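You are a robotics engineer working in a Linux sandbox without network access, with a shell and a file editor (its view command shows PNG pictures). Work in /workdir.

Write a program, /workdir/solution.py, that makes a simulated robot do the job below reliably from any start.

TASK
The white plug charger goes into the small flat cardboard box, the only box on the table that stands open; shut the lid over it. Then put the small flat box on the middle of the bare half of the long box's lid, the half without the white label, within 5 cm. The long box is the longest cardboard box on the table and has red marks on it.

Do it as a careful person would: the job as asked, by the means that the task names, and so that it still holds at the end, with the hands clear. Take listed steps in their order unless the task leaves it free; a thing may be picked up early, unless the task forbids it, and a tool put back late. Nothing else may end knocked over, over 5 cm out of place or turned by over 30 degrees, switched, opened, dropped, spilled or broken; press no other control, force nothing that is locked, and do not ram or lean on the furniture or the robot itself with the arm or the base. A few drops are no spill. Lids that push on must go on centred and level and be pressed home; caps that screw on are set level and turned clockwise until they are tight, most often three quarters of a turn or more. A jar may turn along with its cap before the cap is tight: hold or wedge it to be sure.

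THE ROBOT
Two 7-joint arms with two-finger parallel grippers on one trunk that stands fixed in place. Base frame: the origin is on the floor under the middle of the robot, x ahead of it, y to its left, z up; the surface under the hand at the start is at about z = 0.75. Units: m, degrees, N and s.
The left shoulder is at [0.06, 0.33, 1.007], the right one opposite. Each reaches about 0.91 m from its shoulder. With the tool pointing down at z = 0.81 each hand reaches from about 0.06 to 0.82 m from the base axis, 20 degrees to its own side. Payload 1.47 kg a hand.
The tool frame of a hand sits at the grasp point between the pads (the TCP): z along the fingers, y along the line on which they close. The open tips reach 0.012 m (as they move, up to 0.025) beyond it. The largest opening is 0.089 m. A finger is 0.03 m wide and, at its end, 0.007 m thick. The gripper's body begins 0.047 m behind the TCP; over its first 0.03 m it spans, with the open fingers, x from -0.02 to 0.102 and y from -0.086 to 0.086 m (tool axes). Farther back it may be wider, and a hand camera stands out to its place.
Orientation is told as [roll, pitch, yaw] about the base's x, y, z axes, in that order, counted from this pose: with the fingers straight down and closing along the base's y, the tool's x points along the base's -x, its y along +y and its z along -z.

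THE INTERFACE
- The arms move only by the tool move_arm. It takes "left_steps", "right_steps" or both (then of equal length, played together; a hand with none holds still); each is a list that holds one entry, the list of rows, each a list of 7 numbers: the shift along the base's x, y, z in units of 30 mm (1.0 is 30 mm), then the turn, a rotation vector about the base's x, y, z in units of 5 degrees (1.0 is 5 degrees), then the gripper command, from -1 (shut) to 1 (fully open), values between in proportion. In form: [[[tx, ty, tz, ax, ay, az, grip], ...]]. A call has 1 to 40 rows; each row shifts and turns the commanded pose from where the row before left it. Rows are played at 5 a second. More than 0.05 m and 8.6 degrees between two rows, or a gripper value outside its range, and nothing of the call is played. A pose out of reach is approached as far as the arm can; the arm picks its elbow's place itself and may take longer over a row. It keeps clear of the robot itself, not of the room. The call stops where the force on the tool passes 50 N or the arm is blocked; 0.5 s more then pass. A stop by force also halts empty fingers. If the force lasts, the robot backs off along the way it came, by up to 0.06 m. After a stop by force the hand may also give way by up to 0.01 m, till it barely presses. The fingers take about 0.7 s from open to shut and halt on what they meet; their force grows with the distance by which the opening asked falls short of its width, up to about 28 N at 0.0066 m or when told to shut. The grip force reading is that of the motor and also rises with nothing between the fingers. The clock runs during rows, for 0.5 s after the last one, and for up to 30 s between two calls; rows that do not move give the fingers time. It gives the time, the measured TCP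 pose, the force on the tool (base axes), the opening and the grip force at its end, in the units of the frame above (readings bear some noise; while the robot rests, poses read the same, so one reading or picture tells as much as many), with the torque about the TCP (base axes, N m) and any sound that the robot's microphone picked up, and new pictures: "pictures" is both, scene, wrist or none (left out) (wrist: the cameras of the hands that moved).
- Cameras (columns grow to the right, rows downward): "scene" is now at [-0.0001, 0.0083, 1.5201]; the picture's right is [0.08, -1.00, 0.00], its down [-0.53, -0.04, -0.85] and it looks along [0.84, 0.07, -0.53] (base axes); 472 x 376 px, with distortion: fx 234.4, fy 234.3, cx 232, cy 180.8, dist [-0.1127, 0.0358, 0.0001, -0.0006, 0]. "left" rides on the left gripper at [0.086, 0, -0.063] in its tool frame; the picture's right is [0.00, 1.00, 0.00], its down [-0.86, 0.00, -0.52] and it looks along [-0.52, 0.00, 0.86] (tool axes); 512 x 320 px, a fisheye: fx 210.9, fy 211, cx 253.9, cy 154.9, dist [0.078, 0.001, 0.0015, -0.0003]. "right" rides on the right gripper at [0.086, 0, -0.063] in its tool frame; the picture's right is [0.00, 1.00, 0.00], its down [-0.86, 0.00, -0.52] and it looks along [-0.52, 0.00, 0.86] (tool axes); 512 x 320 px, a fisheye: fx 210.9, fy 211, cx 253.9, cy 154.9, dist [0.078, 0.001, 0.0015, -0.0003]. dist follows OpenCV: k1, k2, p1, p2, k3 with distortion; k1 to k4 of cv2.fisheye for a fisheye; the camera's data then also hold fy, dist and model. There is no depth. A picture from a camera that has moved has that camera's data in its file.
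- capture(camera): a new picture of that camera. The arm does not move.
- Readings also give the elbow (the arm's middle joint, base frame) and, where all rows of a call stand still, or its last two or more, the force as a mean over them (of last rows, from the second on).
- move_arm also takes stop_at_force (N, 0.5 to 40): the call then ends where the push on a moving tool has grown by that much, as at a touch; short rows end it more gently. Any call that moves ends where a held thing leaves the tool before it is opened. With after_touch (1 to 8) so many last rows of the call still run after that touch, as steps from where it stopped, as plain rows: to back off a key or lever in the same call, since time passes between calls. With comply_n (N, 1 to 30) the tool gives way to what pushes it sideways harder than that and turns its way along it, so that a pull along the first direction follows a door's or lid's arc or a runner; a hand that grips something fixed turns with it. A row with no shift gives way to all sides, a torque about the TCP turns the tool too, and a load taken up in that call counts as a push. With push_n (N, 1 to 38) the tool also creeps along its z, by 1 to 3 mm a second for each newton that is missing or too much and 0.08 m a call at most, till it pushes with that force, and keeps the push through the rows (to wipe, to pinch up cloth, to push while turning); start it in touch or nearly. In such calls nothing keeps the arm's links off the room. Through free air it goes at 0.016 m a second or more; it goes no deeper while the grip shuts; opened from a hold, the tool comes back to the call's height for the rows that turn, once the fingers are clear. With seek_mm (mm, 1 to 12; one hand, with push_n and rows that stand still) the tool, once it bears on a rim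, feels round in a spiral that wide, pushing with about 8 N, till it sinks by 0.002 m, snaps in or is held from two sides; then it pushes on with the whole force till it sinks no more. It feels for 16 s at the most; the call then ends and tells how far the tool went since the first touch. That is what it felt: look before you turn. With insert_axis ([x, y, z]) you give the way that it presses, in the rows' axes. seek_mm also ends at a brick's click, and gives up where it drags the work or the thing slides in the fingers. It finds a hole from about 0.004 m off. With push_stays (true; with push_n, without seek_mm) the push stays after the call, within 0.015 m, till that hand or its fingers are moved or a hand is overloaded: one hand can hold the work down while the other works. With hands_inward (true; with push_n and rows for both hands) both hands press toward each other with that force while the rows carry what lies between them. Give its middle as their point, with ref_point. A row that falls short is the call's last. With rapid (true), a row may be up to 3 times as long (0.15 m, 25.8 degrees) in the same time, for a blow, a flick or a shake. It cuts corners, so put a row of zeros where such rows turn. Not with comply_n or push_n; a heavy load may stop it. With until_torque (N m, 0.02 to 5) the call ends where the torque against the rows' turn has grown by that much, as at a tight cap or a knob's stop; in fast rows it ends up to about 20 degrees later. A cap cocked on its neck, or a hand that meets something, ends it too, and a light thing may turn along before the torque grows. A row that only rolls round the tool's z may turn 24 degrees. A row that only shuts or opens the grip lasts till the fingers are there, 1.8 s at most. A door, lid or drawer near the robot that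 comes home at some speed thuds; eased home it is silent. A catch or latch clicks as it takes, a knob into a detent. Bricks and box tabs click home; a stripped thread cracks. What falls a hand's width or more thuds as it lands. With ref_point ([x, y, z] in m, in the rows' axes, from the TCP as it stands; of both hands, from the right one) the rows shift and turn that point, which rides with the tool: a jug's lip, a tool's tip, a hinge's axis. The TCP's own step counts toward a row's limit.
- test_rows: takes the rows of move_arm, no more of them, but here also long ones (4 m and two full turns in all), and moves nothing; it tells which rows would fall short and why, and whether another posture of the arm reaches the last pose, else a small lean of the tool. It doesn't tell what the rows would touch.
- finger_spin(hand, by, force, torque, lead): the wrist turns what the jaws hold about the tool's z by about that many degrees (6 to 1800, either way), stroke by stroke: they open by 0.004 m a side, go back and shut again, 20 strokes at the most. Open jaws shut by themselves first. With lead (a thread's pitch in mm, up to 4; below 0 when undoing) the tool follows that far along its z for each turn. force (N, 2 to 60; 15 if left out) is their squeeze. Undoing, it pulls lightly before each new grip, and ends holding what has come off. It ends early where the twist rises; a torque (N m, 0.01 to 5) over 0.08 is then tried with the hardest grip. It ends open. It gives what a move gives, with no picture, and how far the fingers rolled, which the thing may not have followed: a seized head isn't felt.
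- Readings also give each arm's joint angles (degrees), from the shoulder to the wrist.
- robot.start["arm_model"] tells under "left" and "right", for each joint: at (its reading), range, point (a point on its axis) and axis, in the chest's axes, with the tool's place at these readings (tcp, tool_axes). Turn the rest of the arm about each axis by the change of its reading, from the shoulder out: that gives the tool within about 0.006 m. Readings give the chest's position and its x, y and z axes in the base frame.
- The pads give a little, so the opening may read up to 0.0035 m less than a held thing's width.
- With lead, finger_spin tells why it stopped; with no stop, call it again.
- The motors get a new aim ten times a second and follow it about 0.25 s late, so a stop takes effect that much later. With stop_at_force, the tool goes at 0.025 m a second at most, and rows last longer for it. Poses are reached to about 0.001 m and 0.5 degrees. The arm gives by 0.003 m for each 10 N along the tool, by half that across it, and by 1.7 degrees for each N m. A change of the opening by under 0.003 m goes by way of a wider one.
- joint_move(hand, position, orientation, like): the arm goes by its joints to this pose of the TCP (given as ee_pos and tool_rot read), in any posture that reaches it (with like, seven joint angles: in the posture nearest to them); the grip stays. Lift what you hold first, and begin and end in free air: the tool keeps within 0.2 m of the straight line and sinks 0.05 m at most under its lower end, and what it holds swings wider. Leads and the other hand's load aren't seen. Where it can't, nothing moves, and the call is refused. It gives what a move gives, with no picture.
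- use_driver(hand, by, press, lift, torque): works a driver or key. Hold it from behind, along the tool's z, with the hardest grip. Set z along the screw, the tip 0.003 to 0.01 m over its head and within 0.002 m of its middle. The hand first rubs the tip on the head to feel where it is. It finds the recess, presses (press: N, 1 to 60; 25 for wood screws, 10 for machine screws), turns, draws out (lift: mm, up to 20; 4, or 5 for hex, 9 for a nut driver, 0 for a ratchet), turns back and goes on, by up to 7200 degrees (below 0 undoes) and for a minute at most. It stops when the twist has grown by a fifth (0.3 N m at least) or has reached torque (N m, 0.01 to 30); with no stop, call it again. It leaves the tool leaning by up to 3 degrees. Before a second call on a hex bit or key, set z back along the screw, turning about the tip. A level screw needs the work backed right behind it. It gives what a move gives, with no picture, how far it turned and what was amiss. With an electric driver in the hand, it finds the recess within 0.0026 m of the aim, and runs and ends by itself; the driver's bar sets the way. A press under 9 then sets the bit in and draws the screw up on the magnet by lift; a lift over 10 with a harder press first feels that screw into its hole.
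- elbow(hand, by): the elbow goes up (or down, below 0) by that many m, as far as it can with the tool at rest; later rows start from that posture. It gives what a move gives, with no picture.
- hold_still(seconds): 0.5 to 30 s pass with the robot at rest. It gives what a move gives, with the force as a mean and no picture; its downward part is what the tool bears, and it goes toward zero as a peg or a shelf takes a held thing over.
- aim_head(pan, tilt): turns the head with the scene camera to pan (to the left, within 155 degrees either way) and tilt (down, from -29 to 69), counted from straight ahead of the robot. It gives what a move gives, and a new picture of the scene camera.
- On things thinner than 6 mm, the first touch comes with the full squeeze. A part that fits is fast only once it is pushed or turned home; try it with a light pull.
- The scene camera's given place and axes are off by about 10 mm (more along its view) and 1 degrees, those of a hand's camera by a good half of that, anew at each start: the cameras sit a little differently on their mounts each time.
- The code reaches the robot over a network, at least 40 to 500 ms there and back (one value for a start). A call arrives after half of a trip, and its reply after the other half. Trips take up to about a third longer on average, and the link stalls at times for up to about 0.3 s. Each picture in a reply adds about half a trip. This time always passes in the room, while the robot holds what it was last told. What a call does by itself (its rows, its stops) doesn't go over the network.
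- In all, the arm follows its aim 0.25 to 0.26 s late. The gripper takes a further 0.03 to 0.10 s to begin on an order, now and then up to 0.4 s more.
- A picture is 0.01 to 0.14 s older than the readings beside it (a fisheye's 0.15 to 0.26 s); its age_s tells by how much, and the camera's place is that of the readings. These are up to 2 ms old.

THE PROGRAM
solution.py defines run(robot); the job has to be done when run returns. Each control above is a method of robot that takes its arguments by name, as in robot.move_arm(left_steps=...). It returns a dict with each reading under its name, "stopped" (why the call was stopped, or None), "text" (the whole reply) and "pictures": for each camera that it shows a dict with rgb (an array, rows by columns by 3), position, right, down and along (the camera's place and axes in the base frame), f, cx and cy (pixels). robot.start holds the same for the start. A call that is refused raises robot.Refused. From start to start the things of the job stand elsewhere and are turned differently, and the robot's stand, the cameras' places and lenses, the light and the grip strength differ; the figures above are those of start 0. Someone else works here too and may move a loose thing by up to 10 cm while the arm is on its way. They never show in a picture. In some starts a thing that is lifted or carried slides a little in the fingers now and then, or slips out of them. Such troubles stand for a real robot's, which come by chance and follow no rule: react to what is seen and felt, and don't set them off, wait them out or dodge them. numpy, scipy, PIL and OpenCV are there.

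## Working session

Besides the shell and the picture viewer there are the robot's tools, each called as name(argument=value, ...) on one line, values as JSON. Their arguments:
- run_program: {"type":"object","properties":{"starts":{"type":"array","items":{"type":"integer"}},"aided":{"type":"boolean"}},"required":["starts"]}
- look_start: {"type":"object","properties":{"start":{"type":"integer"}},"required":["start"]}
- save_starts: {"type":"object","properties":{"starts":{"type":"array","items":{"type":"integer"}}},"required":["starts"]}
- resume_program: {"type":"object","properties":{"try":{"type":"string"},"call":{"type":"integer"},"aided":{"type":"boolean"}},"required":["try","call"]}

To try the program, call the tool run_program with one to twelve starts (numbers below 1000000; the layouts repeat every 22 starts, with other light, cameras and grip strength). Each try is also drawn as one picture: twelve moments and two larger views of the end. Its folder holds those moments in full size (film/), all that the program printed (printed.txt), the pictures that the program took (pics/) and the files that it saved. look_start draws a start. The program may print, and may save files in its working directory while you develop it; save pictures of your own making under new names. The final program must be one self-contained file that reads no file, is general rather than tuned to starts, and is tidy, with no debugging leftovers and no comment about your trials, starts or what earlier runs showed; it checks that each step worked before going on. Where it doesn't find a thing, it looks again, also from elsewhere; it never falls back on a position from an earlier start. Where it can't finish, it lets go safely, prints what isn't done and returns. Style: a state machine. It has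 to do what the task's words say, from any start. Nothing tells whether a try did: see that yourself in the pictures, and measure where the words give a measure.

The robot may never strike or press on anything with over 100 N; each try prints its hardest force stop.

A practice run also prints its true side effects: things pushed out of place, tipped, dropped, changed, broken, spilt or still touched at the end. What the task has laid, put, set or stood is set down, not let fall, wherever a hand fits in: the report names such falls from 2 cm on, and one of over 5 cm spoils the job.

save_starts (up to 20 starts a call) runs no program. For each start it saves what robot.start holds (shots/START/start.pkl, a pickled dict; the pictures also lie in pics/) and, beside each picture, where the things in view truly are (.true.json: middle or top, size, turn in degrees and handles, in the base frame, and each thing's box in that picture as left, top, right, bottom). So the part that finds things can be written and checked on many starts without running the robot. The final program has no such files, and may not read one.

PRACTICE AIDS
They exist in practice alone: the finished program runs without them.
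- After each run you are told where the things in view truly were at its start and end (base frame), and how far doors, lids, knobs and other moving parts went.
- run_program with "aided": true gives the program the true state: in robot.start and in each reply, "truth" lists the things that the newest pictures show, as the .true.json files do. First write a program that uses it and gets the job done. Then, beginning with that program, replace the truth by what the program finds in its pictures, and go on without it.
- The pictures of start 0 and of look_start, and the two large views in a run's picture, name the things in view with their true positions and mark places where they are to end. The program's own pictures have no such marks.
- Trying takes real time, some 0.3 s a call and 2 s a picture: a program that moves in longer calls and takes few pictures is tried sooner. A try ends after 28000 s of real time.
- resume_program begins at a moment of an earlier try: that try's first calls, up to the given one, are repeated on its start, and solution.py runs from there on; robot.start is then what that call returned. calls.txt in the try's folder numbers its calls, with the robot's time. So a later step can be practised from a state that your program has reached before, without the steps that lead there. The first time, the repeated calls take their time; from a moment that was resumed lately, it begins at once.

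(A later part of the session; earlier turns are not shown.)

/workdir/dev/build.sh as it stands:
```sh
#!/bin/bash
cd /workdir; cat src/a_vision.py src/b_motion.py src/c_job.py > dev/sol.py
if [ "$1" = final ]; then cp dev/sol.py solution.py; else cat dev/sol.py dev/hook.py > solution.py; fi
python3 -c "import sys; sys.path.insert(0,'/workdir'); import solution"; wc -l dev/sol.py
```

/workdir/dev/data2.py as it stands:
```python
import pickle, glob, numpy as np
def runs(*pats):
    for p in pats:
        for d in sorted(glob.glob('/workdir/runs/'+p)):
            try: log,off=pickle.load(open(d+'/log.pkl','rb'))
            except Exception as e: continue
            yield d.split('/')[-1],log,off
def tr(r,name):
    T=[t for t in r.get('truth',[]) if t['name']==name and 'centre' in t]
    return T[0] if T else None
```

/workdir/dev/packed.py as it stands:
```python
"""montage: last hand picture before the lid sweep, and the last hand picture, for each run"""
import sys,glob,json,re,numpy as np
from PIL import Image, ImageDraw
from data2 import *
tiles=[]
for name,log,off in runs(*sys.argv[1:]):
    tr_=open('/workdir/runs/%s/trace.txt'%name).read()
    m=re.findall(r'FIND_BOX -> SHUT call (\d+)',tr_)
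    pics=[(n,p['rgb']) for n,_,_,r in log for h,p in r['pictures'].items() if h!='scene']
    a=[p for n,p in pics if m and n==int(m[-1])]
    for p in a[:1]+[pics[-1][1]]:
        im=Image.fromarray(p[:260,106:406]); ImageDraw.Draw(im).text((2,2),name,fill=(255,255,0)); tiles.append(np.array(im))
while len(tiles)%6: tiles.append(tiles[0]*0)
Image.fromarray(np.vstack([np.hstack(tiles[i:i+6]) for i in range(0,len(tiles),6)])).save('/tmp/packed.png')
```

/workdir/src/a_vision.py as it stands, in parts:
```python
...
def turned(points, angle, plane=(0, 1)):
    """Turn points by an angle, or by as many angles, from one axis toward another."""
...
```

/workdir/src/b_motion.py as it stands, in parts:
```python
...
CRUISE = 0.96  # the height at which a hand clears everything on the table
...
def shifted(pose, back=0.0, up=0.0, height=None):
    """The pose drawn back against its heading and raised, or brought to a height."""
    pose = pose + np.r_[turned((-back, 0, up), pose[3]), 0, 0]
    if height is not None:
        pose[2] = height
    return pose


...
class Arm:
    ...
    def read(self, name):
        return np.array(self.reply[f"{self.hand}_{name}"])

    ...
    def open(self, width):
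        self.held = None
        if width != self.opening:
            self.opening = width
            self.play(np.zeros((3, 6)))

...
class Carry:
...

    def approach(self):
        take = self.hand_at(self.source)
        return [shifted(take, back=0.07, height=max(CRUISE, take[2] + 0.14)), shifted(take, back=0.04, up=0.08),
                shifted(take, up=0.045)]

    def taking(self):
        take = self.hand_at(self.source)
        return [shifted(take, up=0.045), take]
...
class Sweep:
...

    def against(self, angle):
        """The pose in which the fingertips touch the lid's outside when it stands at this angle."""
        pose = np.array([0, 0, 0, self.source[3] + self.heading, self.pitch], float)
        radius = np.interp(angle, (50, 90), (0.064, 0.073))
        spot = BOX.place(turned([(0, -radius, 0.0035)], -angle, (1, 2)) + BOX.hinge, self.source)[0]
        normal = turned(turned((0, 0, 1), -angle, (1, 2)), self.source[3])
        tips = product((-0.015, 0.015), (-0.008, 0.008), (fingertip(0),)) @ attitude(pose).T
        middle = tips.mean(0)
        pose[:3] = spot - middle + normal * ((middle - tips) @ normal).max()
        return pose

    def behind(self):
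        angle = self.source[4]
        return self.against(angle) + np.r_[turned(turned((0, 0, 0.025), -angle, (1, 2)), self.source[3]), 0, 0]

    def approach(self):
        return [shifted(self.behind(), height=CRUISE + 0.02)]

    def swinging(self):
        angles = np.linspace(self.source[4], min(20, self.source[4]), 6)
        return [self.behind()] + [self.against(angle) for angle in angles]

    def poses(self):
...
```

```bash
cd /workdir; python3 - <<'E'
def rep(f, a, b):
    s=open(f).read(); assert s.count(a)==1,(f,a,s.count(a)); open(f,'w').write(s.replace(a,b))
A,B,C='src/a_vision.py','src/b_motion.py','src/c_job.py'
rep(B,"""    def behind(self):
        angle = self.source[4]
        return self.against(angle) + np.r_[turned(turned((0, 0, 0.025), -angle, (1, 2)), self.source[3]), 0, 0]

    def approach(self):
        return [shifted(self.behind(), height=CRUISE + 0.02)]

    def swinging(self):
        angles = np.linspace(self.source[4], min(20, self.source[4]), 6)
        return [self.behind()] + [self.against(angle) for angle in angles]
""","""    def approach(self):
        return [shifted(self.swinging()[0], height=CRUISE + 0.02)]

    def swinging(self):
        angles = np.linspace(max(self.source[4], 20), 20, 6)
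        return [self.against(angles[0], gap=0.025)] + [self.against(angle) for angle in angles]
""")
rep(B,"""    def against(self, angle):
        \"\"\"The pose in which the fingertips touch the lid's outside when it stands at this angle.\"\"\"""","""    def against(self, angle, gap=0.0):
        \"\"\"The pose with the fingertips at the lid's outside when it stands at this angle.\"\"\"""")
rep(B,"[(0, -radius, 0.0035)]","[(0, -radius, 0.0035 + gap)]")
E
dev/build.sh; cd dev;  OMP_NUM_THREADS=1 python3 tcover.py 0 3
```

```text
1281 dev/sol.py
0 [0. 0.] |pack |move_ r h0 p25 l8 b0 |pack r h180 p35 l8 b0 |l270/0 |stack l h0 p38 l8 b0 short0 off0 4s
1 [0. 0.] |pack l h180 p35 l8 b0 |l270/0 |stack l h0 p38 l8 b0 short0 off0 3s
2 [-0.05  0.  ] |pack r h0 p35 l8 b0 |r90/15 |stack l h0 p38 l8 b0 short0 off0 4s
```

run_program(starts=[110,111,112,113,114,115,116,117,118,119,120,121], aided=true)

```text
start 110: the program ran to its end; ended at 389 s after 150 calls; force stops 0; side effects: none; picture: runs/031_start110/film.png
truly, at the start (base frame, m): plug charger middle [0.839, -0.347, 0.762], turned 135.0 degrees; small flat box lid middle [0.687, -0.092, 0.828], turned to 95.0 degrees (shut 0.0, open 170.0); small flat box middle [0.729, -0.095, 0.767], turned 85.0 degrees; bare front half of the long box lid top [0.881, 0.163, 0.831], turned -95.0 degrees; free end of the full spare tape roll middle [0.424, 0.539, 0.984], turned to 0.0 degrees (shut -10.0, open 178.0); full spare tape roll middle [0.41, 0.6, 0.984], turned -90.0 degrees
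truly, at the end (base frame, m): small flat box top [0.886, 0.162, 0.834], turned -5.0 degrees; small flat box lid middle [0.886, 0.159, 0.865], turned to -0.0 degrees (shut 0.0, open 170.0); small flat box middle [0.886, 0.162, 0.848], turned -5.0 degrees; bare front half of the long box lid top [0.881, 0.163, 0.831], turned -95.0 degrees; free end of the full spare tape roll middle [0.424, 0.539, 0.984], turned to 0.0 degrees (shut -10.0, open 178.0); full spare tape roll middle [0.41, 0.6, 0.984], turned -90.0 degrees; twelve volt two amp adapter box lid middle [0.2, 0.614, 1.008], turned to -0.0 degrees (shut 0.0, open 170.0); twelve volt two amp adapter box middle [0.2, 0.61, 0.984], turned -87.0 degrees
truly, parts that move: small flat box lid turns from 0 (shut) to 170 (open) degrees: 95 at the start, -0 to 95.3 on the way, -0 at the end; free end of the full spare tape roll turns from -10 (shut) to 178 (open) degrees: 0 at the start, 0 to 0 on the way, 0 at the end; twelve volt two amp adapter box lid turns from 0 (shut) to 170 (open) degrees: -0 at the start, -0 to -0 on the way, -0 at the end; gashed adapter box lid turns from 0 (shut) to 170 (open) degrees: -0 at the start, -0 to -0 on the way, -0 at the end; flat adapter box lid turns from 0 (shut) to 170 (open) degrees: -0 at the start, -0 to -0 on the way, -0 at the end; long box lid turns from 0 (shut) to 170 (open) degrees: -0 at the start, -0 to -0 on the way, -0 at the end; free end of the packing tape roll turns from -10 (shut) to 178 (open) degrees: 0 at the start, 0 to 0 on the way, 0 at the end; small carton left end flap turns from 0 (shut) to 170 (open) degrees: 0 at the start, 0 to 0 on the way, 0 at the end
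PACK: what the right hand held has slipped out
PACK: what the right hand held has slipped out
SHUT: the small box has moved
The job is done.

start 111: the program ran to its end; ended at 206 s after 82 calls; force stops 0; side effects: none; picture: runs/031_start111/film.png
truly, at the start (base frame, m): plug charger middle [0.725, -0.1, 0.762], turned 180.0 degrees; small flat box top [0.544, 0.089, 0.753], turned 4.0 degrees; small flat box lid middle [0.541, 0.131, 0.828], turned to 95.0 degrees (shut 0.0, open 170.0); small flat box middle [0.544, 0.089, 0.767], turned 4.0 degrees; bare front half of the long box lid top [0.881, 0.163, 0.831], turned -95.0 degrees; free end of the full spare tape roll middle [0.424, 0.539, 0.984], turned to 0.0 degrees (shut -10.0, open 178.0); full spare tape roll middle [0.41, 0.6, 0.984], turned -90.0 degrees; packing tape roll middle [0.75, -0.434, 0.774], turned -90.0 degrees
truly, at the end (base frame, m): small flat box top [0.882, 0.164, 0.834], turned -3.0 degrees; small flat box lid middle [0.882, 0.161, 0.865], turned to -0.0 degrees (shut 0.0, open 170.0); small flat box middle [0.882, 0.164, 0.848], turned -3.0 degrees; bare front half of the long box lid top [0.88, 0.163, 0.831], turned -95.0 degrees; free end of the full spare tape roll middle [0.424, 0.539, 0.984], turned to 0.0 degrees (shut -10.0, open 178.0); full spare tape roll middle [0.41, 0.6, 0.984], turned -90.0 degrees; twelve volt two amp adapter box lid middle [0.2, 0.614, 1.008], turned to -0.0 degrees (shut 0.0, open 170.0); twelve volt two amp adapter box middle [0.2, 0.61, 0.984], turned -87.0 degrees
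truly, parts that move: small flat box lid turns from 0 (shut) to 170 (open) degrees: 95 at the start, -0 to 95 on the way, -0 at the end; free end of the full spare tape roll turns from -10 (shut) to 178 (open) degrees: 0 at the start, 0 to 0 on the way, 0 at the end; twelve volt two amp adapter box lid turns from 0 (shut) to 170 (open) degrees: -0 at the start, -0 to -0 on the way, -0 at the end; gashed adapter box lid turns from 0 (shut) to 170 (open) degrees: -0 at the start, -0 to -0 on the way, -0 at the end; free end of the packing tape roll turns from -10 (shut) to 178 (open) degrees: 0 at the start, 0 to 0 on the way, 0 at the end; flat adapter box lid turns from 0 (shut) to 170 (open) degrees: -0 at the start, -0 to -0 on the way, -0 at the end; long box lid turns from 0 (shut) to 170 (open) degrees: -0 at the start, -0 to -0 on the way, -0 at the end; small carton left end flap turns from 0 (shut) to 170 (open) degrees: 0 at the start, 0 to 0 on the way, 0 at the end
The job is done.

start 112: the program ran to its end; ended at 233 s after 93 calls; force stops 0; side effects: none; picture: runs/031_start112/film.png
truly, at the start (base frame, m): plug charger middle [0.572, -0.284, 0.762], turned 113.0 degrees; small flat box top [0.655, -0.026, 0.753], turned 6.0 degrees; small flat box lid middle [0.651, 0.016, 0.828], turned to 95.0 degrees (shut 0.0, open 170.0); small flat box middle [0.655, -0.026, 0.767], turned 6.0 degrees; bare front half of the long box lid top [0.831, 0.163, 0.831], turned -95.0 degrees
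truly, at the end (base frame, m): small flat box top [0.839, 0.163, 0.834], turned -5.0 degrees; small flat box lid middle [0.838, 0.16, 0.865], turned to 0.0 degrees (shut 0.0, open 170.0); small flat box middle [0.839, 0.163, 0.848], turned -5.0 degrees; bare front half of the long box lid top [0.831, 0.163, 0.831], turned -95.0 degrees; free end of the full spare tape roll middle [0.374, 0.54, 0.984], turned to 0.0 degrees (shut -10.0, open 178.0); full spare tape roll middle [0.36, 0.6, 0.984], turned -90.0 degrees
truly, parts that move: small flat box lid turns from 0 (shut) to 170 (open) degrees: 95 at the start, -0 to 95 on the way, 0 at the end; free end of the full spare tape roll turns from -10 (shut) to 178 (open) degrees: 0 at the start, 0 to 0 on the way, 0 at the end; flat adapter box lid turns from 0 (shut) to 170 (open) degrees: -0 at the start, -0 to -0 on the way, -0 at the end; gashed adapter box lid turns from 0 (shut) to 170 (open) degrees: -0 at the start, -0 to -0 on the way, -0 at the end; long box lid turns from 0 (shut) to 170 (open) degrees: -0 at the start, -0 to -0 on the way, -0 at the end; free end of the packing tape roll turns from -10 (shut) to 178 (open) degrees: 0 at the start, 0 to 0 on the way, 0 at the end; small carton left end flap turns from 0 (shut) to 170 (open) degrees: 0 at the start, 0 to 0 on the way, 0 at the end; small carton back long flap turns from 0 (shut) to 170 (open) degrees: 0 at the start, 0 to 0 on the way, 0 at the end
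PACK: the right hand shut to 0.000 m and holds the thing badly
The job is done.

start 113: the program ran to its end; ended at 334 s after 140 calls; force stops 0; side effects: none; picture: runs/031_start113/film.png
truly, at the start (base frame, m): plug charger middle [0.729, -0.067, 0.762], turned 79.0 degrees; small flat box top [0.55, 0.13, 0.753], turned 87.0 degrees; small flat box lid middle [0.508, 0.132, 0.828], turned to 95.0 degrees (shut 0.0, open 170.0); small flat box middle [0.55, 0.13, 0.767], turned 87.0 degrees; bare front half of the long box lid top [0.881, 0.163, 0.831], turned -95.0 degrees; free end of the full spare tape roll middle [0.424, 0.539, 0.984], turned to 0.0 degrees (shut -10.0, open 178.0); full spare tape roll middle [0.41, 0.6, 0.984], turned -90.0 degrees; twelve volt two amp adapter box middle [0.2, 0.61, 0.984], turned -87.0 degrees; twelve volt two amp adapter box lid middle [0.2, 0.614, 1.008], turned to -0.0 degrees (shut 0.0, open 170.0); free end of the packing tape roll middle [0.731, -0.327, 0.774], turned to 0.0 degrees (shut -10.0, open 178.0)
truly, at the end (base frame, m): small flat box top [0.886, 0.161, 0.834], turned -4.0 degrees; small flat box lid middle [0.886, 0.158, 0.865], turned to 0.1 degrees (shut 0.0, open 170.0); small flat box middle [0.886, 0.161, 0.848], turned -4.0 degrees; bare front half of the long box lid top [0.881, 0.163, 0.831], turned -95.0 degrees; free end of the full spare tape roll middle [0.424, 0.539, 0.984], turned to 0.0 degrees (shut -10.0, open 178.0); full spare tape roll middle [0.41, 0.6, 0.984], turned -90.0 degrees; twelve volt two amp adapter box lid middle [0.2, 0.614, 1.008], turned to -0.0 degrees (shut 0.0, open 170.0); twelve volt two amp adapter box middle [0.2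, 0.61, 0.984], turned -87.0 degrees
truly, parts that move: small flat box lid turns from 0 (shut) to 170 (open) degrees: 95 at the start, -0 to 95 on the way, 0.1 at the end; free end of the full spare tape roll turns from -10 (shut) to 178 (open) degrees: 0 at the start, 0 to 0 on the way, 0 at the end; twelve volt two amp adapter box lid turns from 0 (shut) to 170 (open) degrees: -0 at the start, -0 to -0 on the way, -0 at the end; free end of the packing tape roll turns from -10 (shut) to 178 (open) degrees: 0 at the start, 0 to 0 on the way, 0 at the end; gashed adapter box lid turns from 0 (shut) to 170 (open) degrees: -0 at the start, -0 to -0 on the way, -0 at the end; flat adapter box lid turns from 0 (shut) to 170 (open) degrees: -0 at the start, -0 to -0 on the way, -0 at the end; long box lid turns from 0 (shut) to 170 (open) degrees: -0 at the start, -0 to -0 on the way, -0 at the end; small carton left end flap turns from 0 (shut) to 170 (open) degrees: 0 at the start, 0 to 0 on the way, 0 at the end
PACK: the charger did not come to rest at the height expected
The job is done.

start 114: the program ran to its end; ended at 234 s after 96 calls; force stops 0; side effects: none; picture: runs/031_start114/film.png
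truly, at the start (base frame, m): plug charger middle [0.51, -0.353, 0.762], turned -155.0 degrees; small flat box top [0.511, -0.07, 0.753], turned 96.0 degrees; small flat box lid middle [0.469, -0.074, 0.828], turned to 95.0 degrees (shut 0.0, open 170.0); small flat box middle [0.511, -0.07, 0.767], turned 96.0 degrees; bare front half of the long box lid top [0.881, 0.163, 0.831], turned -95.0 degrees; free end of the packing tape roll middle [0.574, -0.441, 0.774], turned to 0.0 degrees (shut -10.0, open 178.0); packing tape roll middle [0.593, -0.5, 0.774], turned -90.0 degrees
truly, at the end (base frame, m): small flat box top [0.888, 0.164, 0.834], turned -4.0 degrees; small flat box lid middle [0.888, 0.16, 0.865], turned to 0.1 degrees (shut 0.0, open 170.0); small flat box middle [0.888, 0.164, 0.848], turned -4.0 degrees; bare front half of the long box lid top [0.878, 0.163, 0.831], turned -95.0 degrees; free end of the full spare tape roll middle [0.424, 0.539, 0.984], turned to 0.0 degrees (shut -10.0, open 178.0); full spare tape roll middle [0.41, 0.6, 0.984], turned -90.0 degrees; free end of the packing tape roll middle [0.574, -0.441, 0.774], turned to 0.0 degrees (shut -10.0, open 178.0); twelve volt two amp adapter box lid middle [0.2, 0.614, 1.008], turned to -0.0 degrees (shut 0.0, open 170.0); twelve volt two amp adapter box middle [0.2, 0.61, 0.984], turned -87.0 degrees; packing tape roll middle [0.593, -0.5, 0.774], turned -90.0 degrees
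truly, parts that move: small flat box lid turns from 0 (shut) to 170 (open) degrees: 95 at the start, -0 to 95.4 on the way, 0.1 at the end; free end of the packing tape roll turns from -10 (shut) to 178 (open) degrees: 0 at the start, 0 to 0 on the way, 0 at the end; free end of the full spare tape roll turns from -10 (shut) to 178 (open) degrees: 0 at the start, 0 to 0 on the way, 0 at the end; twelve volt two amp adapter box lid turns from 0 (shut) to 170 (open) degrees: -0 at the start, -0 to -0 on the way, -0 at the end; flat adapter box lid turns from 0 (shut) to 170 (open) degrees: -0 at the start, -0 to -0 on the way, -0 at the end; gashed adapter box lid turns from 0 (shut) to 170 (open) degrees: -0 at the start, -0 to -0 on the way, -0 at the end; long box lid turns from 0 (shut) to 170 (open) degrees: -0 at the start, -0 to -0 on the way, -0 at the end; small carton back long flap turns from 0 (shut) to 170 (open) degrees: 0 at the start, 0 to 0 on the way, 0 at the end
The job is done.

start 115: the program ran to its end; ended at 258 s after 99 calls; force stops 0; side effects: none; picture: runs/031_start115/film.png
truly, at the start (base frame, m): plug charger middle [0.708, -0.26, 0.762], turned 124.0 degrees; small flat box top [0.541, -0.142, 0.753], turned 178.0 degrees; small flat box lid middle [0.539, -0.185, 0.828], turned to 95.0 degrees (shut 0.0, open 170.0); small flat box middle [0.541, -0.142, 0.767], turned 178.0 degrees; bare front half of the long box lid top [0.881, 0.163, 0.831], turned -95.0 degrees; free end of the full spare tape roll middle [0.424, 0.539, 0.984], turned to 0.0 degrees (shut -10.0, open 178.0); free end of the packing tape roll middle [0.731, -0.309, 0.774], turned to 0.0 degrees (shut -10.0, open 178.0)
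truly, at the end (base frame, m): small flat box top [0.885, 0.163, 0.834], turned -5.0 degrees; small flat box lid middle [0.885, 0.159, 0.865], turned to 0.0 degrees (shut 0.0, open 170.0); small flat box middle [0.885, 0.163, 0.848], turned -5.0 degrees; bare front half of the long box lid top [0.881, 0.163, 0.831], turned -95.0 degrees; free end of the full spare tape roll middle [0.424, 0.539, 0.984], turned to 0.0 degrees (shut -10.0, open 178.0); full spare tape roll middle [0.41, 0.6, 0.984], turned -90.0 degrees; twelve volt two amp adapter box lid middle [0.2, 0.614, 1.008], turned to -0.0 degrees (shut 0.0, open 170.0); twelve volt two amp adapter box middle [0.2, 0.61, 0.984], turned -87.0 degrees
truly, parts that move: small flat box lid turns from 0 (shut) to 170 (open) degrees: 95 at the start, -0 to 95.2 on the way, 0 at the end; free end of the full spare tape roll turns from -10 (shut) to 178 (open) degrees: 0 at the start, 0 to 0 on the way, 0 at the end; free end of the packing tape roll turns from -10 (shut) to 178 (open) degrees: 0 at the start, 0 to 0 on the way, 0 at the end; twelve volt two amp adapter box lid turns from 0 (shut) to 170 (open) degrees: -0 at the start, -0 to -0 on the way, -0 at the end; gashed adapter box lid turns from 0 (shut) to 170 (open) degrees: -0 at the start, -0 to -0 on the way, -0 at the end; flat adapter box lid turns from 0 (shut) to 170 (open) degrees: -0 at the start, -0 to -0 on the way, -0 at the end; long box lid turns from 0 (shut) to 170 (open) degrees: -0 at the start, -0 to -0 on the way, -0 at the end; small carton back long flap turns from 0 (shut) to 170 (open) degrees: 0 at the start, 0 to 0 on the way, 0 at the end
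The job is done.

start 116: the program ran to its end; ended at 205 s after 95 calls; force stops 0; side effects: none; picture: runs/031_start116/film.png
truly, at the start (base frame, m): plug charger middle [0.761, -0.251, 0.762], turned 97.0 degrees; small flat box top [0.475, -0.111, 0.753], turned 2.0 degrees; small flat box lid middle [0.474, -0.069, 0.828], turned to 95.0 degrees (shut 0.0, open 170.0); small flat box middle [0.475, -0.111, 0.767], turned 2.0 degrees; bare front half of the long box lid top [0.831, 0.213, 0.831], turned -95.0 degrees
truly, at the end (base frame, m): small flat box top [0.838, 0.21, 0.834], turned -6.0 degrees; small flat box lid middle [0.838, 0.207, 0.865], turned to 0.0 degrees (shut 0.0, open 170.0); small flat box middle [0.838, 0.21, 0.848], turned -6.0 degrees; bare front half of the long box lid top [0.831, 0.213, 0.831], turned -95.0 degrees; free end of the full spare tape roll middle [0.374, 0.589, 0.984], turned to 0.0 degrees (shut -10.0, open 178.0); full spare tape roll middle [0.36, 0.65, 0.984], turned -90.0 degrees
truly, parts that move: small flat box lid turns from 0 (shut) to 170 (open) degrees: 95 at the start, -0 to 95 on the way, 0 at the end; free end of the full spare tape roll turns from -10 (shut) to 178 (open) degrees: 0 at the start, 0 to 0 on the way, 0 at the end; free end of the packing tape roll turns from -10 (shut) to 178 (open) degrees: 0 at the start, 0 to 0 on the way, 0 at the end; gashed adapter box lid turns from 0 (shut) to 170 (open) degrees: -0 at the start, -0 to -0 on the way, -0 at the end; flat adapter box lid turns from 0 (shut) to 170 (open) degrees: -0 at the start, -0 to -0 on the way, -0 at the end; long box lid turns from 0 (shut) to 170 (open) degrees: -0 at the start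, -0 to -0 on the way, -0 at the end; small carton back long flap turns from 0 (shut) to 170 (open) degrees: 0 at the start, 0 to 0 on the way, 0 at the end; small carton front long flap turns from 0 (shut) to 170 (open) degrees: -0 at the start, -0 to -0 on the way, -0 at the end
The job is done.

start 117: the program ran to its end; ended at 313 s after 120 calls; force stops 0; side effects: none; picture: runs/031_start117/film.png
truly, at the start (base frame, m): plug charger middle [0.602, -0.331, 0.762], turned 14.0 degrees; small flat box top [0.648, 0.096, 0.753], turned 179.0 degrees; small flat box lid middle [0.647, 0.053, 0.828], turned to 95.0 degrees (shut 0.0, open 170.0); small flat box middle [0.648, 0.096, 0.767], turned 179.0 degrees; bare front half of the long box lid top [0.831, 0.213, 0.831], turned -95.0 degrees; free end of the full spare tape roll middle [0.374, 0.589, 0.984], turned to 0.0 degrees (shut -10.0, open 178.0); full spare tape roll middle [0.36, 0.65, 0.984], turned -90.0 degrees
truly, at the end (base frame, m): small flat box top [0.837, 0.212, 0.834], turned -4.0 degrees; small flat box lid middle [0.836, 0.209, 0.865], turned to 0.0 degrees (shut 0.0, open 170.0); small flat box middle [0.837, 0.212, 0.848], turned -4.0 degrees; bare front half of the long box lid top [0.831, 0.213, 0.831], turned -95.0 degrees; free end of the full spare tape roll middle [0.374, 0.589, 0.984], turned to 0.0 degrees (shut -10.0, open 178.0); full spare tape roll middle [0.36, 0.65, 0.984], turned -90.0 degrees
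truly, parts that move: small flat box lid turns from 0 (shut) to 170 (open) degrees: 95 at the start, -0 to 95 on the way, 0 at the end; free end of the full spare tape roll turns from -10 (shut) to 178 (open) degrees: 0 at the start, 0 to 0 on the way, 0 at the end; flat adapter box lid turns from 0 (shut) to 170 (open) degrees: -0 at the start, -0 to -0 on the way, -0 at the end; gashed adapter box lid turns from 0 (shut) to 170 (open) degrees: -0 at the start, -0 to -0 on the way, -0 at the end; long box lid turns from 0 (shut) to 170 (open) degrees: -0 at the start, -0 to -0 on the way, -0 at the end; small carton back long flap turns from 0 (shut) to 170 (open) degrees: 0 at the start, 0 to 0 on the way, 0 at the end; small carton left end flap turns from 0 (shut) to 170 (open) degrees: 0 at the start, 0 to 0 on the way, 0 at the end; free end of the packing tape roll turns from -10 (shut) to 178 (open) degrees: 0 at the start, 0 to 0 on the way, 0 at the end
MOVE_BOX: the small box has moved
The job is done.

start 118: the program ran to its end; ended at 232 s after 97 calls; force stops 0; side effects: none; picture: runs/031_start118/film.png
truly, at the start (base frame, m): plug charger middle [0.702, -0.464, 0.762], turned -29.0 degrees; small flat box top [0.537, -0.16, 0.753], turned -95.0 degrees; small flat box lid middle [0.579, -0.164, 0.828], turned to 95.0 degrees (shut 0.0, open 170.0); small flat box middle [0.537, -0.16, 0.767], turned -95.0 degrees; bare front half of the long box lid top [0.831, 0.163, 0.831], turned -95.0 degrees
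truly, at the end (base frame, m): small flat box top [0.835, 0.161, 0.834], turned -4.0 degrees; small flat box lid middle [0.835, 0.158, 0.865], turned to 0.1 degrees (shut 0.0, open 170.0); small flat box middle [0.835, 0.161, 0.848], turned -4.0 degrees; bare front half of the long box lid top [0.831, 0.163, 0.831], turned -95.0 degrees; free end of the full spare tape roll middle [0.374, 0.539, 0.984], turned to 0.0 degrees (shut -10.0, open 178.0); full spare tape roll middle [0.36, 0.6, 0.984], turned -90.0 degrees; twelve volt two amp adapter box middle [0.15, 0.61, 0.984], turned -87.0 degrees
truly, parts that move: small flat box lid turns from 0 (shut) to 170 (open) degrees: 95 at the start, -0 to 95 on the way, 0.1 at the end; free end of the full spare tape roll turns from -10 (shut) to 178 (open) degrees: 0 at the start, 0 to 0 on the way, 0 at the end; gashed adapter box lid turns from 0 (shut) to 170 (open) degrees: -0 at the start, -0 to -0 on the way, -0 at the end; flat adapter box lid turns from 0 (shut) to 170 (open) degrees: -0 at the start, -0 to -0 on the way, -0 at the end; free end of the packing tape roll turns from -10 (shut) to 178 (open) degrees: 0 at the start, 0 to 0 on the way, 0 at the end; long box lid turns from 0 (shut) to 170 (open) degrees: -0 at the start, -0 to -0 on the way, -0 at the end; small carton back long flap turns from 0 (shut) to 170 (open) degrees: 0 at the start, 0 to 0 on the way, 0 at the end; small carton front long flap turns from 0 (shut) to 170 (open) degrees: -0 at the start, -0 to -0 on the way, -0 at the end
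The job is done.

start 119: the program ran to its end; ended at 174 s after 74 calls; force stops 0; side effects: none; picture: runs/031_start119/film.png
truly, at the start (base frame, m): plug charger middle [0.547, -0.366, 0.762], turned 51.0 degrees; small flat box top [0.51, -0.07, 0.753], turned 0.0 degrees; small flat box lid middle [0.51, -0.028, 0.828], turned to 95.0 degrees (shut 0.0, open 170.0); small flat box middle [0.51, -0.07, 0.767], turned 0.0 degrees; bare front half of the long box lid top [0.881, 0.163, 0.831], turned -95.0 degrees; free end of the packing tape roll middle [0.611, -0.441, 0.774], turned to 0.0 degrees (shut -10.0, open 178.0)
truly, at the end (base frame, m): small flat box top [0.886, 0.163, 0.834], turned -4.0 degrees; small flat box lid middle [0.886, 0.16, 0.865], turned to 0.0 degrees (shut 0.0, open 170.0); small flat box middle [0.886, 0.163, 0.848], turned -4.0 degrees; bare front half of the long box lid top [0.881, 0.163, 0.831], turned -95.0 degrees; free end of the full spare tape roll middle [0.424, 0.539, 0.984], turned to 0.0 degrees (shut -10.0, open 178.0); full spare tape roll middle [0.41, 0.6, 0.984], turned -90.0 degrees; free end of the packing tape roll middle [0.611, -0.441, 0.774], turned to 0.0 degrees (shut -10.0, open 178.0); packing tape roll middle [0.63, -0.5, 0.774], turned -90.0 degrees
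truly, parts that move: small flat box lid turns from 0 (shut) to 170 (open) degrees: 95 at the start, -0 to 95 on the way, 0 at the end; free end of the packing tape roll turns from -10 (shut) to 178 (open) degrees: 0 at the start, 0 to 0 on the way, 0 at the end; free end of the full spare tape roll turns from -10 (shut) to 178 (open) degrees: 0 at the start, 0 to 0 on the way, 0 at the end; gashed adapter box lid turns from 0 (shut) to 170 (open) degrees: -0 at the start, -0 to -0 on the way, -0 at the end; flat adapter box lid turns from 0 (shut) to 170 (open) degrees: -0 at the start, -0 to -0 on the way, -0 at the end; long box lid turns from 0 (shut) to 170 (open) degrees: -0 at the start, -0 to -0 on the way, -0 at the end; small carton back long flap turns from 0 (shut) to 170 (open) degrees: 0 at the start, 0 to 0 on the way, 0 at the end; small carton front long flap turns from 0 (shut) to 170 (open) degrees: -0 at the start, -0 to -0 on the way, -0 at the end
The job is done.

start 120: the program ran to its end; ended at 232 s after 96 calls; force stops 0; side effects: none; picture: runs/031_start120/film.png
truly, at the start (base frame, m): plug charger middle [0.804, -0.285, 0.762], turned 57.0 degrees; small flat box top [0.523, -0.204, 0.753], turned -90.0 degrees; small flat box lid middle [0.566, -0.204, 0.828], turned to 95.0 degrees (shut 0.0, open 170.0); small flat box middle [0.523, -0.204, 0.767], turned -90.0 degrees; bare front half of the long box lid top [0.881, 0.163, 0.831], turned -95.0 degrees
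truly, at the end (base frame, m): small flat box top [0.885, 0.161, 0.834], turned -4.0 degrees; small flat box lid middle [0.885, 0.158, 0.865], turned to 0.1 degrees (shut 0.0, open 170.0); small flat box middle [0.885, 0.161, 0.848], turned -4.0 degrees; bare front half of the long box lid top [0.882, 0.163, 0.831], turned -95.0 degrees; free end of the full spare tape roll middle [0.424, 0.539, 0.984], turned to 0.0 degrees (shut -10.0, open 178.0); full spare tape roll middle [0.41, 0.6, 0.984], turned -90.0 degrees
truly, parts that move: small flat box lid turns from 0 (shut) to 170 (open) degrees: 95 at the start, -0 to 95.6 on the way, 0.1 at the end; free end of the full spare tape roll turns from -10 (shut) to 178 (open) degrees: 0 at the start, 0 to 0 on the way, 0 at the end; twelve volt two amp adapter box lid turns from 0 (shut) to 170 (open) degrees: -0 at the start, -0 to -0 on the way, -0 at the end; gashed adapter box lid turns from 0 (shut) to 170 (open) degrees: -0 at the start, -0 to -0 on the way, -0 at the end; free end of the packing tape roll turns from -10 (shut) to 178 (open) degrees: 0 at the start, 0 to 0 on the way, 0 at the end; flat adapter box lid turns from 0 (shut) to 170 (open) degrees: -0 at the start, -0 to -0 on the way, -0 at the end; long box lid turns from 0 (shut) to 170 (open) degrees: -0 at the start, -0 to -0 on the way, -0 at the end; small carton back long flap turns from 0 (shut) to 170 (open) degrees: 0 at the start, 0 to 0 on the way, 0 at the end
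The job is done.

start 121: the program ran to its end; ended at 343 s after 151 calls; force stops 0; side effects: none; picture: runs/031_start121/film.png
truly, at the start (base frame, m): plug charger middle [0.769, -0.332, 0.762], turned -142.0 degrees; small flat box top [0.568, 0.07, 0.753], turned 90.0 degrees; small flat box lid middle [0.525, 0.07, 0.828], turned to 95.0 degrees (shut 0.0, open 170.0); small flat box middle [0.568, 0.07, 0.767], turned 90.0 degrees; bare front half of the long box lid top [0.831, 0.213, 0.831], turned -95.0 degrees; packing tape roll middle [0.7, -0.541, 0.774], turned -90.0 degrees; free end of the packing tape roll middle [0.681, -0.482, 0.774], turned to 0.0 degrees (shut -10.0, open 178.0); free end of the full spare tape roll middle [0.374, 0.589, 0.984], turned to 0.0 degrees (shut -10.0, open 178.0)
truly, at the end (base frame, m): small flat box top [0.838, 0.21, 0.834], turned -5.0 degrees; small flat box lid middle [0.837, 0.207, 0.865], turned to 0.0 degrees (shut 0.0, open 170.0); small flat box middle [0.838, 0.21, 0.848], turned -5.0 degrees; bare front half of the long box lid top [0.831, 0.213, 0.831], turned -95.0 degrees; free end of the full spare tape roll middle [0.374, 0.589, 0.984], turned to 0.0 degrees (shut -10.0, open 178.0); full spare tape roll middle [0.36, 0.65, 0.984], turned -90.0 degrees
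truly, parts that move: small flat box lid turns from 0 (shut) to 170 (open) degrees: 95 at the start, -0 to 95 on the way, 0 at the end; free end of the packing tape roll turns from -10 (shut) to 178 (open) degrees: 0 at the start, 0 to 0 on the way, 0 at the end; free end of the full spare tape roll turns from -10 (shut) to 178 (open) degrees: 0 at the start, 0 to 0 on the way, 0 at the end; flat adapter box lid turns from 0 (shut) to 170 (open) degrees: -0 at the start, -0 to -0 on the way, -0 at the end; gashed adapter box lid turns from 0 (shut) to 170 (open) degrees: -0 at the start, -0 to -0 on the way, -0 at the end; long box lid turns from 0 (shut) to 170 (open) degrees: -0 at the start, -0 to -0 on the way, -0 at the end; small carton back long flap turns from 0 (shut) to 170 (open) degrees: 0 at the start, 0 to 0 on the way, 0 at the end; small carton left end flap turns from 0 (shut) to 170 (open) degrees: 0 at the start, 0 to 0 on the way, 0 at the end
PACK: the charger is no longer in sight
The job is done.
```

```bash
cd /workdir; python3 dev/carries.py '031*'; for s in 110 112 113 121; do echo == $s; grep -v "^   see.*sh \(0.[89]\|1.0\)" runs/031_start$s/trace.txt | cut -c1-170; done; cd dev; python3 packed.py '031*'
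```

```text
031_start110 B17s/42cm C12s/44cm[10 @6-10s 20-40cm][X41 @10-12s 40-44cm] C6s/5cm[X49 @4-6s 1-5cm] C24s/20cm B19s/56cm
031_start111 C29s/41cm B17s/52cm[9 @3-6s 11-21cm]
031_start112 C30s/43cm B18s/52cm[7 @4-6s 11-21cm]
031_start113 B13s/13cm C34s/57cm C24s/32cm B18s/49cm
031_start114 B14s/9cm C30s/38cm B20s/66cm
031_start115 B16s/5cm[8 @0-1s 0-1cm] C29s/43cm B20s/67cm
031_start116 C10s/17cm C24s/33cm B19s/71cm
031_start117 B15s/12cm C27s/45cm[8 @1-4s 1-14cm] B18s/57cm[7 @1-4s 1-13cm]
031_start118 B12s/21cm C26s/61cm B20s/63cm
031_start119 C23s/39cm B19s/65cm
031_start120 B12s/22cm C27s/71cm B19s/65cm[7 @1-4s 1-18cm]
031_start121 B13s/7cm C12s/27cm C25s/47cm B17s/49cm
== 110
SURVEY -> FIND_BOX call 4 t 9 cpu 0.1
   see 6 small box [ 0.728 -0.095 85.491 94.588] err -0.9 -0.5 0.5 sh 0.77
FIND_BOX -> FIND_CHARGER call 6 t 15 cpu 7.3
FIND_CHARGER -> PACK call 8 t 24 cpu 3.7
   plan 288 1.6s None
   plan 192 0.4s ('right', ((180, 35, 0.056999999999999995), np.float64(0.008), [0.84, -0.35, 0.75, 136.24, 0.0]), [16.0, 40.0, -12.0, 73.0, -26.0, 49.0, 67.0])
PACK -> MOVE_BOX call 8 t 24 cpu 2.0
   plan 1152 2.5s ('right', ((0, 25, 0.024), np.float64(0.07), [0.56, 0.0, 0.75, 0.0, 94.59]), [2.0, 56.0, 9.0, 38.0, 17.0, 81.0, -81.0])
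   see 10 small box [ 0.726 -0.096 85.293 92.936] err -3.2 -0.9 0.3 sh 0.77
   see 13 small box [ 0.725 -0.096 85.448 91.972] err -4.0 -0.8 0.4 sh 0.44
   see 15 small box [ 0.729 -0.097 85.207 95.926] err -0.0 -2.4 0.2 sh 0.66
   grasp 18 0.0027 25.0
   call 24 move_arm stopped in row 13 (right hand): FORCE 
   touch 24 0.00010373226319959628 [0.3 0.2 0.5]
MOVE_BOX -> FIND_BOX call 27 t 85 cpu 16.3
FIND_BOX -> FIND_CHARGER call 28 t 86 cpu 0.2
FIND_CHARGER -> PACK call 31 t 92 cpu 0.3
   plan 288 1.1s ('right', ((180, 35, 0.056999999999999995), np.float64(0.008), [0.56, 0.0, 0.75, 270.81, 0.0]), [39.0, 49.0, -49.0, 73.0, 10.0, 47.0, 49.0])
   grasp 42 0.0359 27.8
   call 46 move_arm stopped in row 5 (right hand): the held thing left the tool; the commanded pose is now the measured one 
PACK: what the right hand held has slipped out
SURVEY -> FIND_BOX call 52 t 135 cpu 0.1
FIND_BOX -> FIND_CHARGER call 55 t 143 cpu 1.8
   see 56 charger [  0.564  -0.085 275.382   0.   ] err 1.8 -2.0 0.4 sh 0.74
FIND_CHARGER -> PACK call 56 t 145 cpu 3.5
   plan 288 1.6s ('right', ((180, 35, 0.056999999999999995), np.float64(0.008), [0.56, 0.01, 0.75, 270.73, 0.0]), [-1.0, 13.0, 8.0, 107.0, 37.0, 64.0, -106.0])
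   grasp 66 0.036 28.3
   call 70 move_arm stopped in row 5 (right hand): the held thing left the tool; the commanded pose is now the measured one 
PACK: what the right hand held has slipped out
SURVEY -> FIND_BOX call 75 t 186 cpu 0.1
FIND_BOX -> FIND_CHARGER call 78 t 194 cpu 6.1
FIND_CHARGER -> PACK call 79 t 200 cpu 4.4
   plan 288 1.9s ('right', ((180, 35, 0.047), np.float64(0.008), [0.56, 0.0, 0.75, 270.69, 0.0]), [5.0, 3.0, 6.0, 122.0, 44.0, 47.0, -93.0])
   grasp 89 0.0359 27.8
   see 96 small box [  0.563   0.001 360.507  94.922] err 0.2 0.1 0.5 sh 0.70
   call 99 move_arm stopped in row 13 (right hand): FORCE 
   touch 99 0.0003392742143666361 [-0.7 -0.4  1.6]
PACK -> FIND_BOX call 102 t 252 cpu 7.7
FIND_BOX -> SHUT call 103 t 254 cpu 0.2
   plan 36 0.4s ('right', (90, 0), [39.0, 40.0, 2.0, 58.0, -1.0, 82.0, -50.0])
   see 106 small box [  0.565   0.001 180.981  38.64 ] err 2.0 0.4 -179.0 sh 0.66
SHUT: the small box has moved
SURVEY -> FIND_BOX call 108 t 266 cpu 0.1
FIND_BOX -> SHUT call 110 t 271 cpu 4.9
   plan 36 0.4s ('right', (90, 0), [39.0, 40.0, 2.0, 58.0, -1.0, 82.0, -50.0])
   see 112 small box [  0.564   0.001 361.315  94.103] err 1.2 0.1 1.3 sh 0.67
   call 122 move_arm stopped in row 15 (right hand): FORCE ['heard: click']
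   touch 122 -0.0005997201834730959 [-0.5 -0.7  0.8]
SHUT -> FIND_BOX call 124 t 313 cpu 3.6
   see 125 small box [  0.563   0.002 361.435  -0.   ] err -1.1 -0.3 1.4 sh 0.73
FIND_BOX -> FIND_STAND call 125 t 314 cpu 3.2
FIND_STAND -> STACK call 128 t 327 cpu 6.6
   plan 960 0.9s ('left', ((0, 38, 0.089), np.float64(0.008), [0.88, 0.16, 0.83, 356.22, 0.0]), [83.0, 1.0, -40.0, 127.0, -50.0, 33.0, 83.0])
   see 132 small box [0.563 0.003 0.676 0.   ] err -1.0 1.3 0.7 sh 0.71
   see 134 small box [ 0.563  0.003  1.277 -0.006] err -1.4 0.6 1.3 sh 0.70
   grasp 137 0.0821 28.1
   call 145 move_arm stopped in row 14 (left hand): FORCE 
   touch 145 0.0004970633965853954 [ 0.4 -0.3  0.8]
STACK -> CHECK call 148 t 385 cpu 13.9
   stray 0.0018027756377321368
CHECK -> DONE call 150 t 388 cpu 0.1
The job is done.
== 112
SURVEY -> FIND_BOX call 4 t 9 cpu 0.2
FIND_BOX -> FIND_CHARGER call 6 t 15 cpu 6.1
FIND_CHARGER -> PACK call 8 t 26 cpu 2.2
   plan 288 1.5s ('right', ((0, 35, 0.056999999999999995), np.float64(0.008), [0.65, -0.03, 0.75, 94.47, 0.0]), [-21.0, 32.0, 8.0, 77.0, 23.0, 93.0, -129.0])
PACK: the right hand shut to 0.000 m and holds the thing badly
SURVEY -> FIND_BOX call 23 t 59 cpu 0.1
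FIND_BOX -> FIND_CHARGER call 26 t 67 cpu 6.0
FIND_CHARGER -> PACK call 28 t 76 cpu 1.9
   plan 288 1.2s ('right', ((0, 35, 0.056999999999999995), np.float64(0.008), [0.65, -0.03, 0.75, 94.49, 0.0]), [-21.0, 21.0, 7.0, 92.0, 22.0, 92.0, -139.0])
   grasp 38 0.0359 27.9
   see 43 small box [ 0.656 -0.026  4.873 96.608] err 1.5 -0.5 -1.1 sh 0.79
   see 45 small box [ 0.656 -0.032  4.433 99.215] err 0.9 -6.0 -1.6 sh 0.68
   call 48 move_arm stopped in row 13 (right hand): FORCE 
   touch 48 -0.0004607561607040678 [ 0.  -0.2  0.2]
PACK -> FIND_BOX call 51 t 136 cpu 11.9
FIND_BOX -> SHUT call 52 t 137 cpu 0.2
   plan 36 0.5s ('right', (90, 15), [26.0, 48.0, 5.0, 48.0, 10.0, 78.0, -67.0])
   call 65 move_arm stopped in row 16 (right hand): FORCE ['heard: click']
   touch 65 -0.000527081802424223 [0.8 0.1 0.5]
SHUT -> FIND_BOX call 67 t 173 cpu 0.9
FIND_BOX -> FIND_STAND call 68 t 174 cpu 0.2
FIND_STAND -> STACK call 71 t 185 cpu 7.2
   plan 960 1.1s ('left', ((0, 38, 0.089), np.float64(0.008), [0.84, 0.16, 0.83, -4.71, 0.0]), [62.0, 19.0, -24.0, 106.0, -35.0, 33.0, 72.0])
   grasp 80 0.0816 27.4
   call 88 move_arm stopped in row 13 (left hand): FORCE 
   touch 88 0.007297063396585424 [ 0.7 -0.1  0.2]
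STACK -> CHECK call 91 t 229 cpu 2.3
   stray 0.005220153254455403
CHECK -> DONE call 93 t 233 cpu 0.1
The job is done.
== 113
SURVEY -> FIND_BOX call 3 t 8 cpu 0.1
FIND_BOX -> FIND_CHARGER call 5 t 15 cpu 4.7
FIND_CHARGER -> PACK call 7 t 21 cpu 3.2
   plan 288 1.6s None
   plan 192 0.4s ('right', ((0, 35, 0.056999999999999995), np.float64(0.008), [0.73, -0.07, 0.75, 79.07, 0.0]), [-2.0, 35.0, 12.0, 78.0, 31.0, 60.0, -86.0])
PACK -> MOVE_BOX call 7 t 21 cpu 2.1
   plan 1152 0.6s ('right', ((0, 10, 0.024), np.float64(0.008), [0.62, 0.06, 0.75, 0.0, 95.29]), [16.0, 35.0, 26.0, 75.0, -7.0, 66.0, -47.0])
   see 12 small box [ 0.55   0.13  87.183 94.589] err -0.2 -0.0 0.2 sh 0.70
   see 14 small box [ 0.55   0.129 87.272 94.051] err -0.5 -0.8 0.3 sh 0.61
   grasp 17 0.0028 19.1
   call 23 move_arm stopped in row 13 (right hand): FORCE 
   touch 23 0.00018450659335889075 [ 0.3 -0.3  0.9]
MOVE_BOX -> FIND_BOX call 26 t 72 cpu 11.0
FIND_BOX -> FIND_CHARGER call 27 t 73 cpu 0.3
FIND_CHARGER -> PACK call 30 t 78 cpu 0.3
   plan 288 1.1s ('right', ((0, 35, 0.056999999999999995), np.float64(0.008), [0.62, 0.06, 0.75, 89.64, 0.0]), [-2.0, 35.0, 12.0, 79.0, 31.0, 59.0, -86.0])
   grasp 40 0.0359 21.3
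   see 47 small box [ 0.619  0.053 -0.807 99.599] err -0.5 -7.2 -0.8 sh 0.66
   call 49 move_arm stopped in row 6 (right hand): FORCE 
   touch 49 0.029939574190163687 [ 0.  -0.8 -1.2]
PACK: the charger did not come to rest at the height expected
   call 57 move_arm stopped in row 14 (right hand): FORCE 
   touch 57 3.9729618686035195e-05 [ 0.9 -0.9  0.8]
SURVEY -> FIND_BOX call 62 t 140 cpu 0.1
FIND_BOX -> FIND_CHARGER call 65 t 148 cpu 6.3
FIND_CHARGER -> PACK call 67 t 156 cpu 4.0
   plan 288 0.9s ('right', ((0, 35, 0.056999999999999995), np.float64(0.008), [0.62, 0.06, 0.75, 89.11, 0.0]), [-2.0, 35.0, 12.0, 78.0, 31.0, 59.0, -86.0])
   grasp 77 0.0361 21.9
   see 84 small box [  0.62    0.053 358.654  98.539] err -0.3 -5.3 -0.3 sh 0.60
   call 87 move_arm stopped in row 15 (right hand): FORCE 
   touch 87 -0.001160746492069431 [-0.4 -0.5  0.3]
PACK -> FIND_BOX call 90 t 207 cpu 6.5
FIND_BOX -> SHUT call 91 t 208 cpu 0.2
   plan 36 0.3s ('left', (270, 0), [22.0, 24.0, -5.0, 84.0, 2.0, 73.0, -75.0])
   call 103 move_arm  ['heard: click']
   call 104 move_arm stopped in row 14 (left hand): FORCE 
   touch 104 -0.0006962143096037599 [0.1 1.3 0.3]
SHUT -> FIND_BOX call 106 t 245 cpu 0.9
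FIND_BOX -> FIND_STAND call 107 t 246 cpu 0.3
FIND_STAND -> STACK call 110 t 255 cpu 7.7
   plan 960 9.5s ('left', ((0, 38, 0.089), np.float64(0.008), [0.89, 0.16, 0.83, 355.32, 0.0]), [71.0, 3.0, -40.0, 128.0, -47.0, 23.0, 70.0])
   see 122 small box [  0.62    0.057 358.997  -0.   ] err 0.3 1.2 -0.0 sh 0.77
   see 124 small box [  0.619   0.057 359.331  -0.   ] err -1.0 1.2 0.3 sh 0.59
   grasp 127 0.0816 21.1
   call 135 move_arm stopped in row 16 (left hand): FORCE 
   touch 135 -0.00020293660341463848 [0.9 0.1 0.7]
STACK -> CHECK call 138 t 330 cpu 19.2
   stray 0.0011180339887499361
CHECK -> DONE call 140 t 334 cpu 0.1
The job is done.
== 121
SURVEY -> FIND_BOX call 4 t 9 cpu 0.1
FIND_BOX -> FIND_CHARGER call 6 t 14 cpu 6.1
FIND_CHARGER -> PACK call 8 t 22 cpu 3.4
   plan 288 1.9s None
   plan 192 0.6s ('right', ((180, 35, 0.056999999999999995), np.float64(0.008), [0.77, -0.33, 0.75, 217.97, 0.0]), [-20.0, 23.0, 12.0, 98.0, 33.0, 39.0, -70.0])
PACK -> MOVE_BOX call 8 t 22 cpu 2.5
   plan 1152 0.9s ('right', ((0, 10, 0.024), np.float64(0.008), [0.62, 0.06, 0.75, 0.0, 95.33]), [9.0, 33.0, 26.0, 79.0, -6.0, 66.0, -56.0])
   see 13 small box [ 0.567  0.069 90.152 94.875] err -0.5 -0.6 0.2 sh 0.75
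   see 15 small box [ 0.567  0.068 90.038 94.287] err -0.9 -1.6 0.0 sh 0.62
   grasp 18 0.0029 25.1
   call 24 move_arm stopped in row 14 (right hand): FORCE 
   touch 24 -1.5493406641087226e-05 [-1.4  0.4  1.5]
MOVE_BOX -> FIND_BOX call 27 t 74 cpu 11.5
FIND_BOX -> FIND_CHARGER call 28 t 75 cpu 0.2
FIND_CHARGER -> PACK call 31 t 80 cpu 0.3
   plan 288 0.9s ('right', ((180, 35, 0.056999999999999995), np.float64(0.008), [0.62, 0.06, 0.75, 270.28, 0.0]), [-1.0, 24.0, -10.0, 97.0, 44.0, 44.0, -77.0])
   see 38 charger None  sh 0.00
PACK: the charger is no longer in sight
SURVEY -> FIND_BOX call 43 t 101 cpu 0.2
FIND_BOX -> FIND_CHARGER call 45 t 107 cpu 2.5
FIND_CHARGER -> PACK call 49 t 115 cpu 4.3
   plan 288 6.5s None
PACK -> FETCH_CHARGER call 57 t 132 cpu 6.5
   plan 9216 0.5s ('right', ((180, 10, np.float64(0.051000000000000004)), np.float64(0.008), [0.55, -0.3, 0.75, 240.0, 0.0]), [-16.0, 42.0, 4.0, 59.0, 6.0, 73.0, -59.0])
   grasp 67 0.0361 28.1
   call 73 move_arm stopped in row 13 (right hand): FORCE 
   touch 73 0.000282992231829593 [0.5 0.3 0.7]
FETCH_CHARGER -> FIND_CHARGER call 76 t 169 cpu 1.1
FIND_CHARGER -> PACK call 77 t 170 cpu 0.1
   plan 288 1.2s ('right', ((180, 35, 0.056999999999999995), np.float64(0.008), [0.62, 0.06, 0.75, 270.15, 0.0]), [-18.0, -6.0, 2.0, 131.0, 43.0, 55.0, -103.0])
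   grasp 88 0.036 27.8
   see 95 small box [  0.622   0.061 359.581  94.144] err 0.4 0.2 -0.4 sh 0.65
   call 98 move_arm stopped in row 14 (right hand): FORCE 
   touch 98 -0.0001608512457613731 [-0.5 -0.6  0.4]
PACK -> FIND_BOX call 101 t 218 cpu 7.8
FIND_BOX -> SHUT call 102 t 219 cpu 0.3
   plan 36 0.4s ('left', (270, 0), [22.0, 24.0, -5.0, 84.0, 2.0, 73.0, -74.0])
   call 115 move_arm stopped in row 15 (left hand): FORCE ['heard: click']
   touch 115 -0.0003989938117302527 [-0.4  0.1  1.3]
SHUT -> FIND_BOX call 117 t 257 cpu 0.7
FIND_BOX -> FIND_STAND call 118 t 258 cpu 0.2
FIND_STAND -> STACK call 121 t 267 cpu 7.6
   plan 960 9.9s ('left', ((0, 30, 0.089), np.float64(0.008), [0.84, 0.21, 0.83, 355.35, 0.0]), [70.0, 5.0, -39.0, 123.0, -26.0, 30.0, 53.0])
   see 135 small box [  0.622   0.061 360.769  -0.001] err -0.7 1.2 0.8 sh 0.77
   grasp 138 0.0818 28.1
   call 146 move_arm stopped in row 14 (left hand): FORCE 
   touch 146 0.0004263296222274393 [ 0.8 -0.1  0.4]
STACK -> CHECK call 149 t 339 cpu 18.3
   stray 0.0033541019662498206
CHECK -> DONE call 151 t 343 cpu 0.1
The job is done.
```

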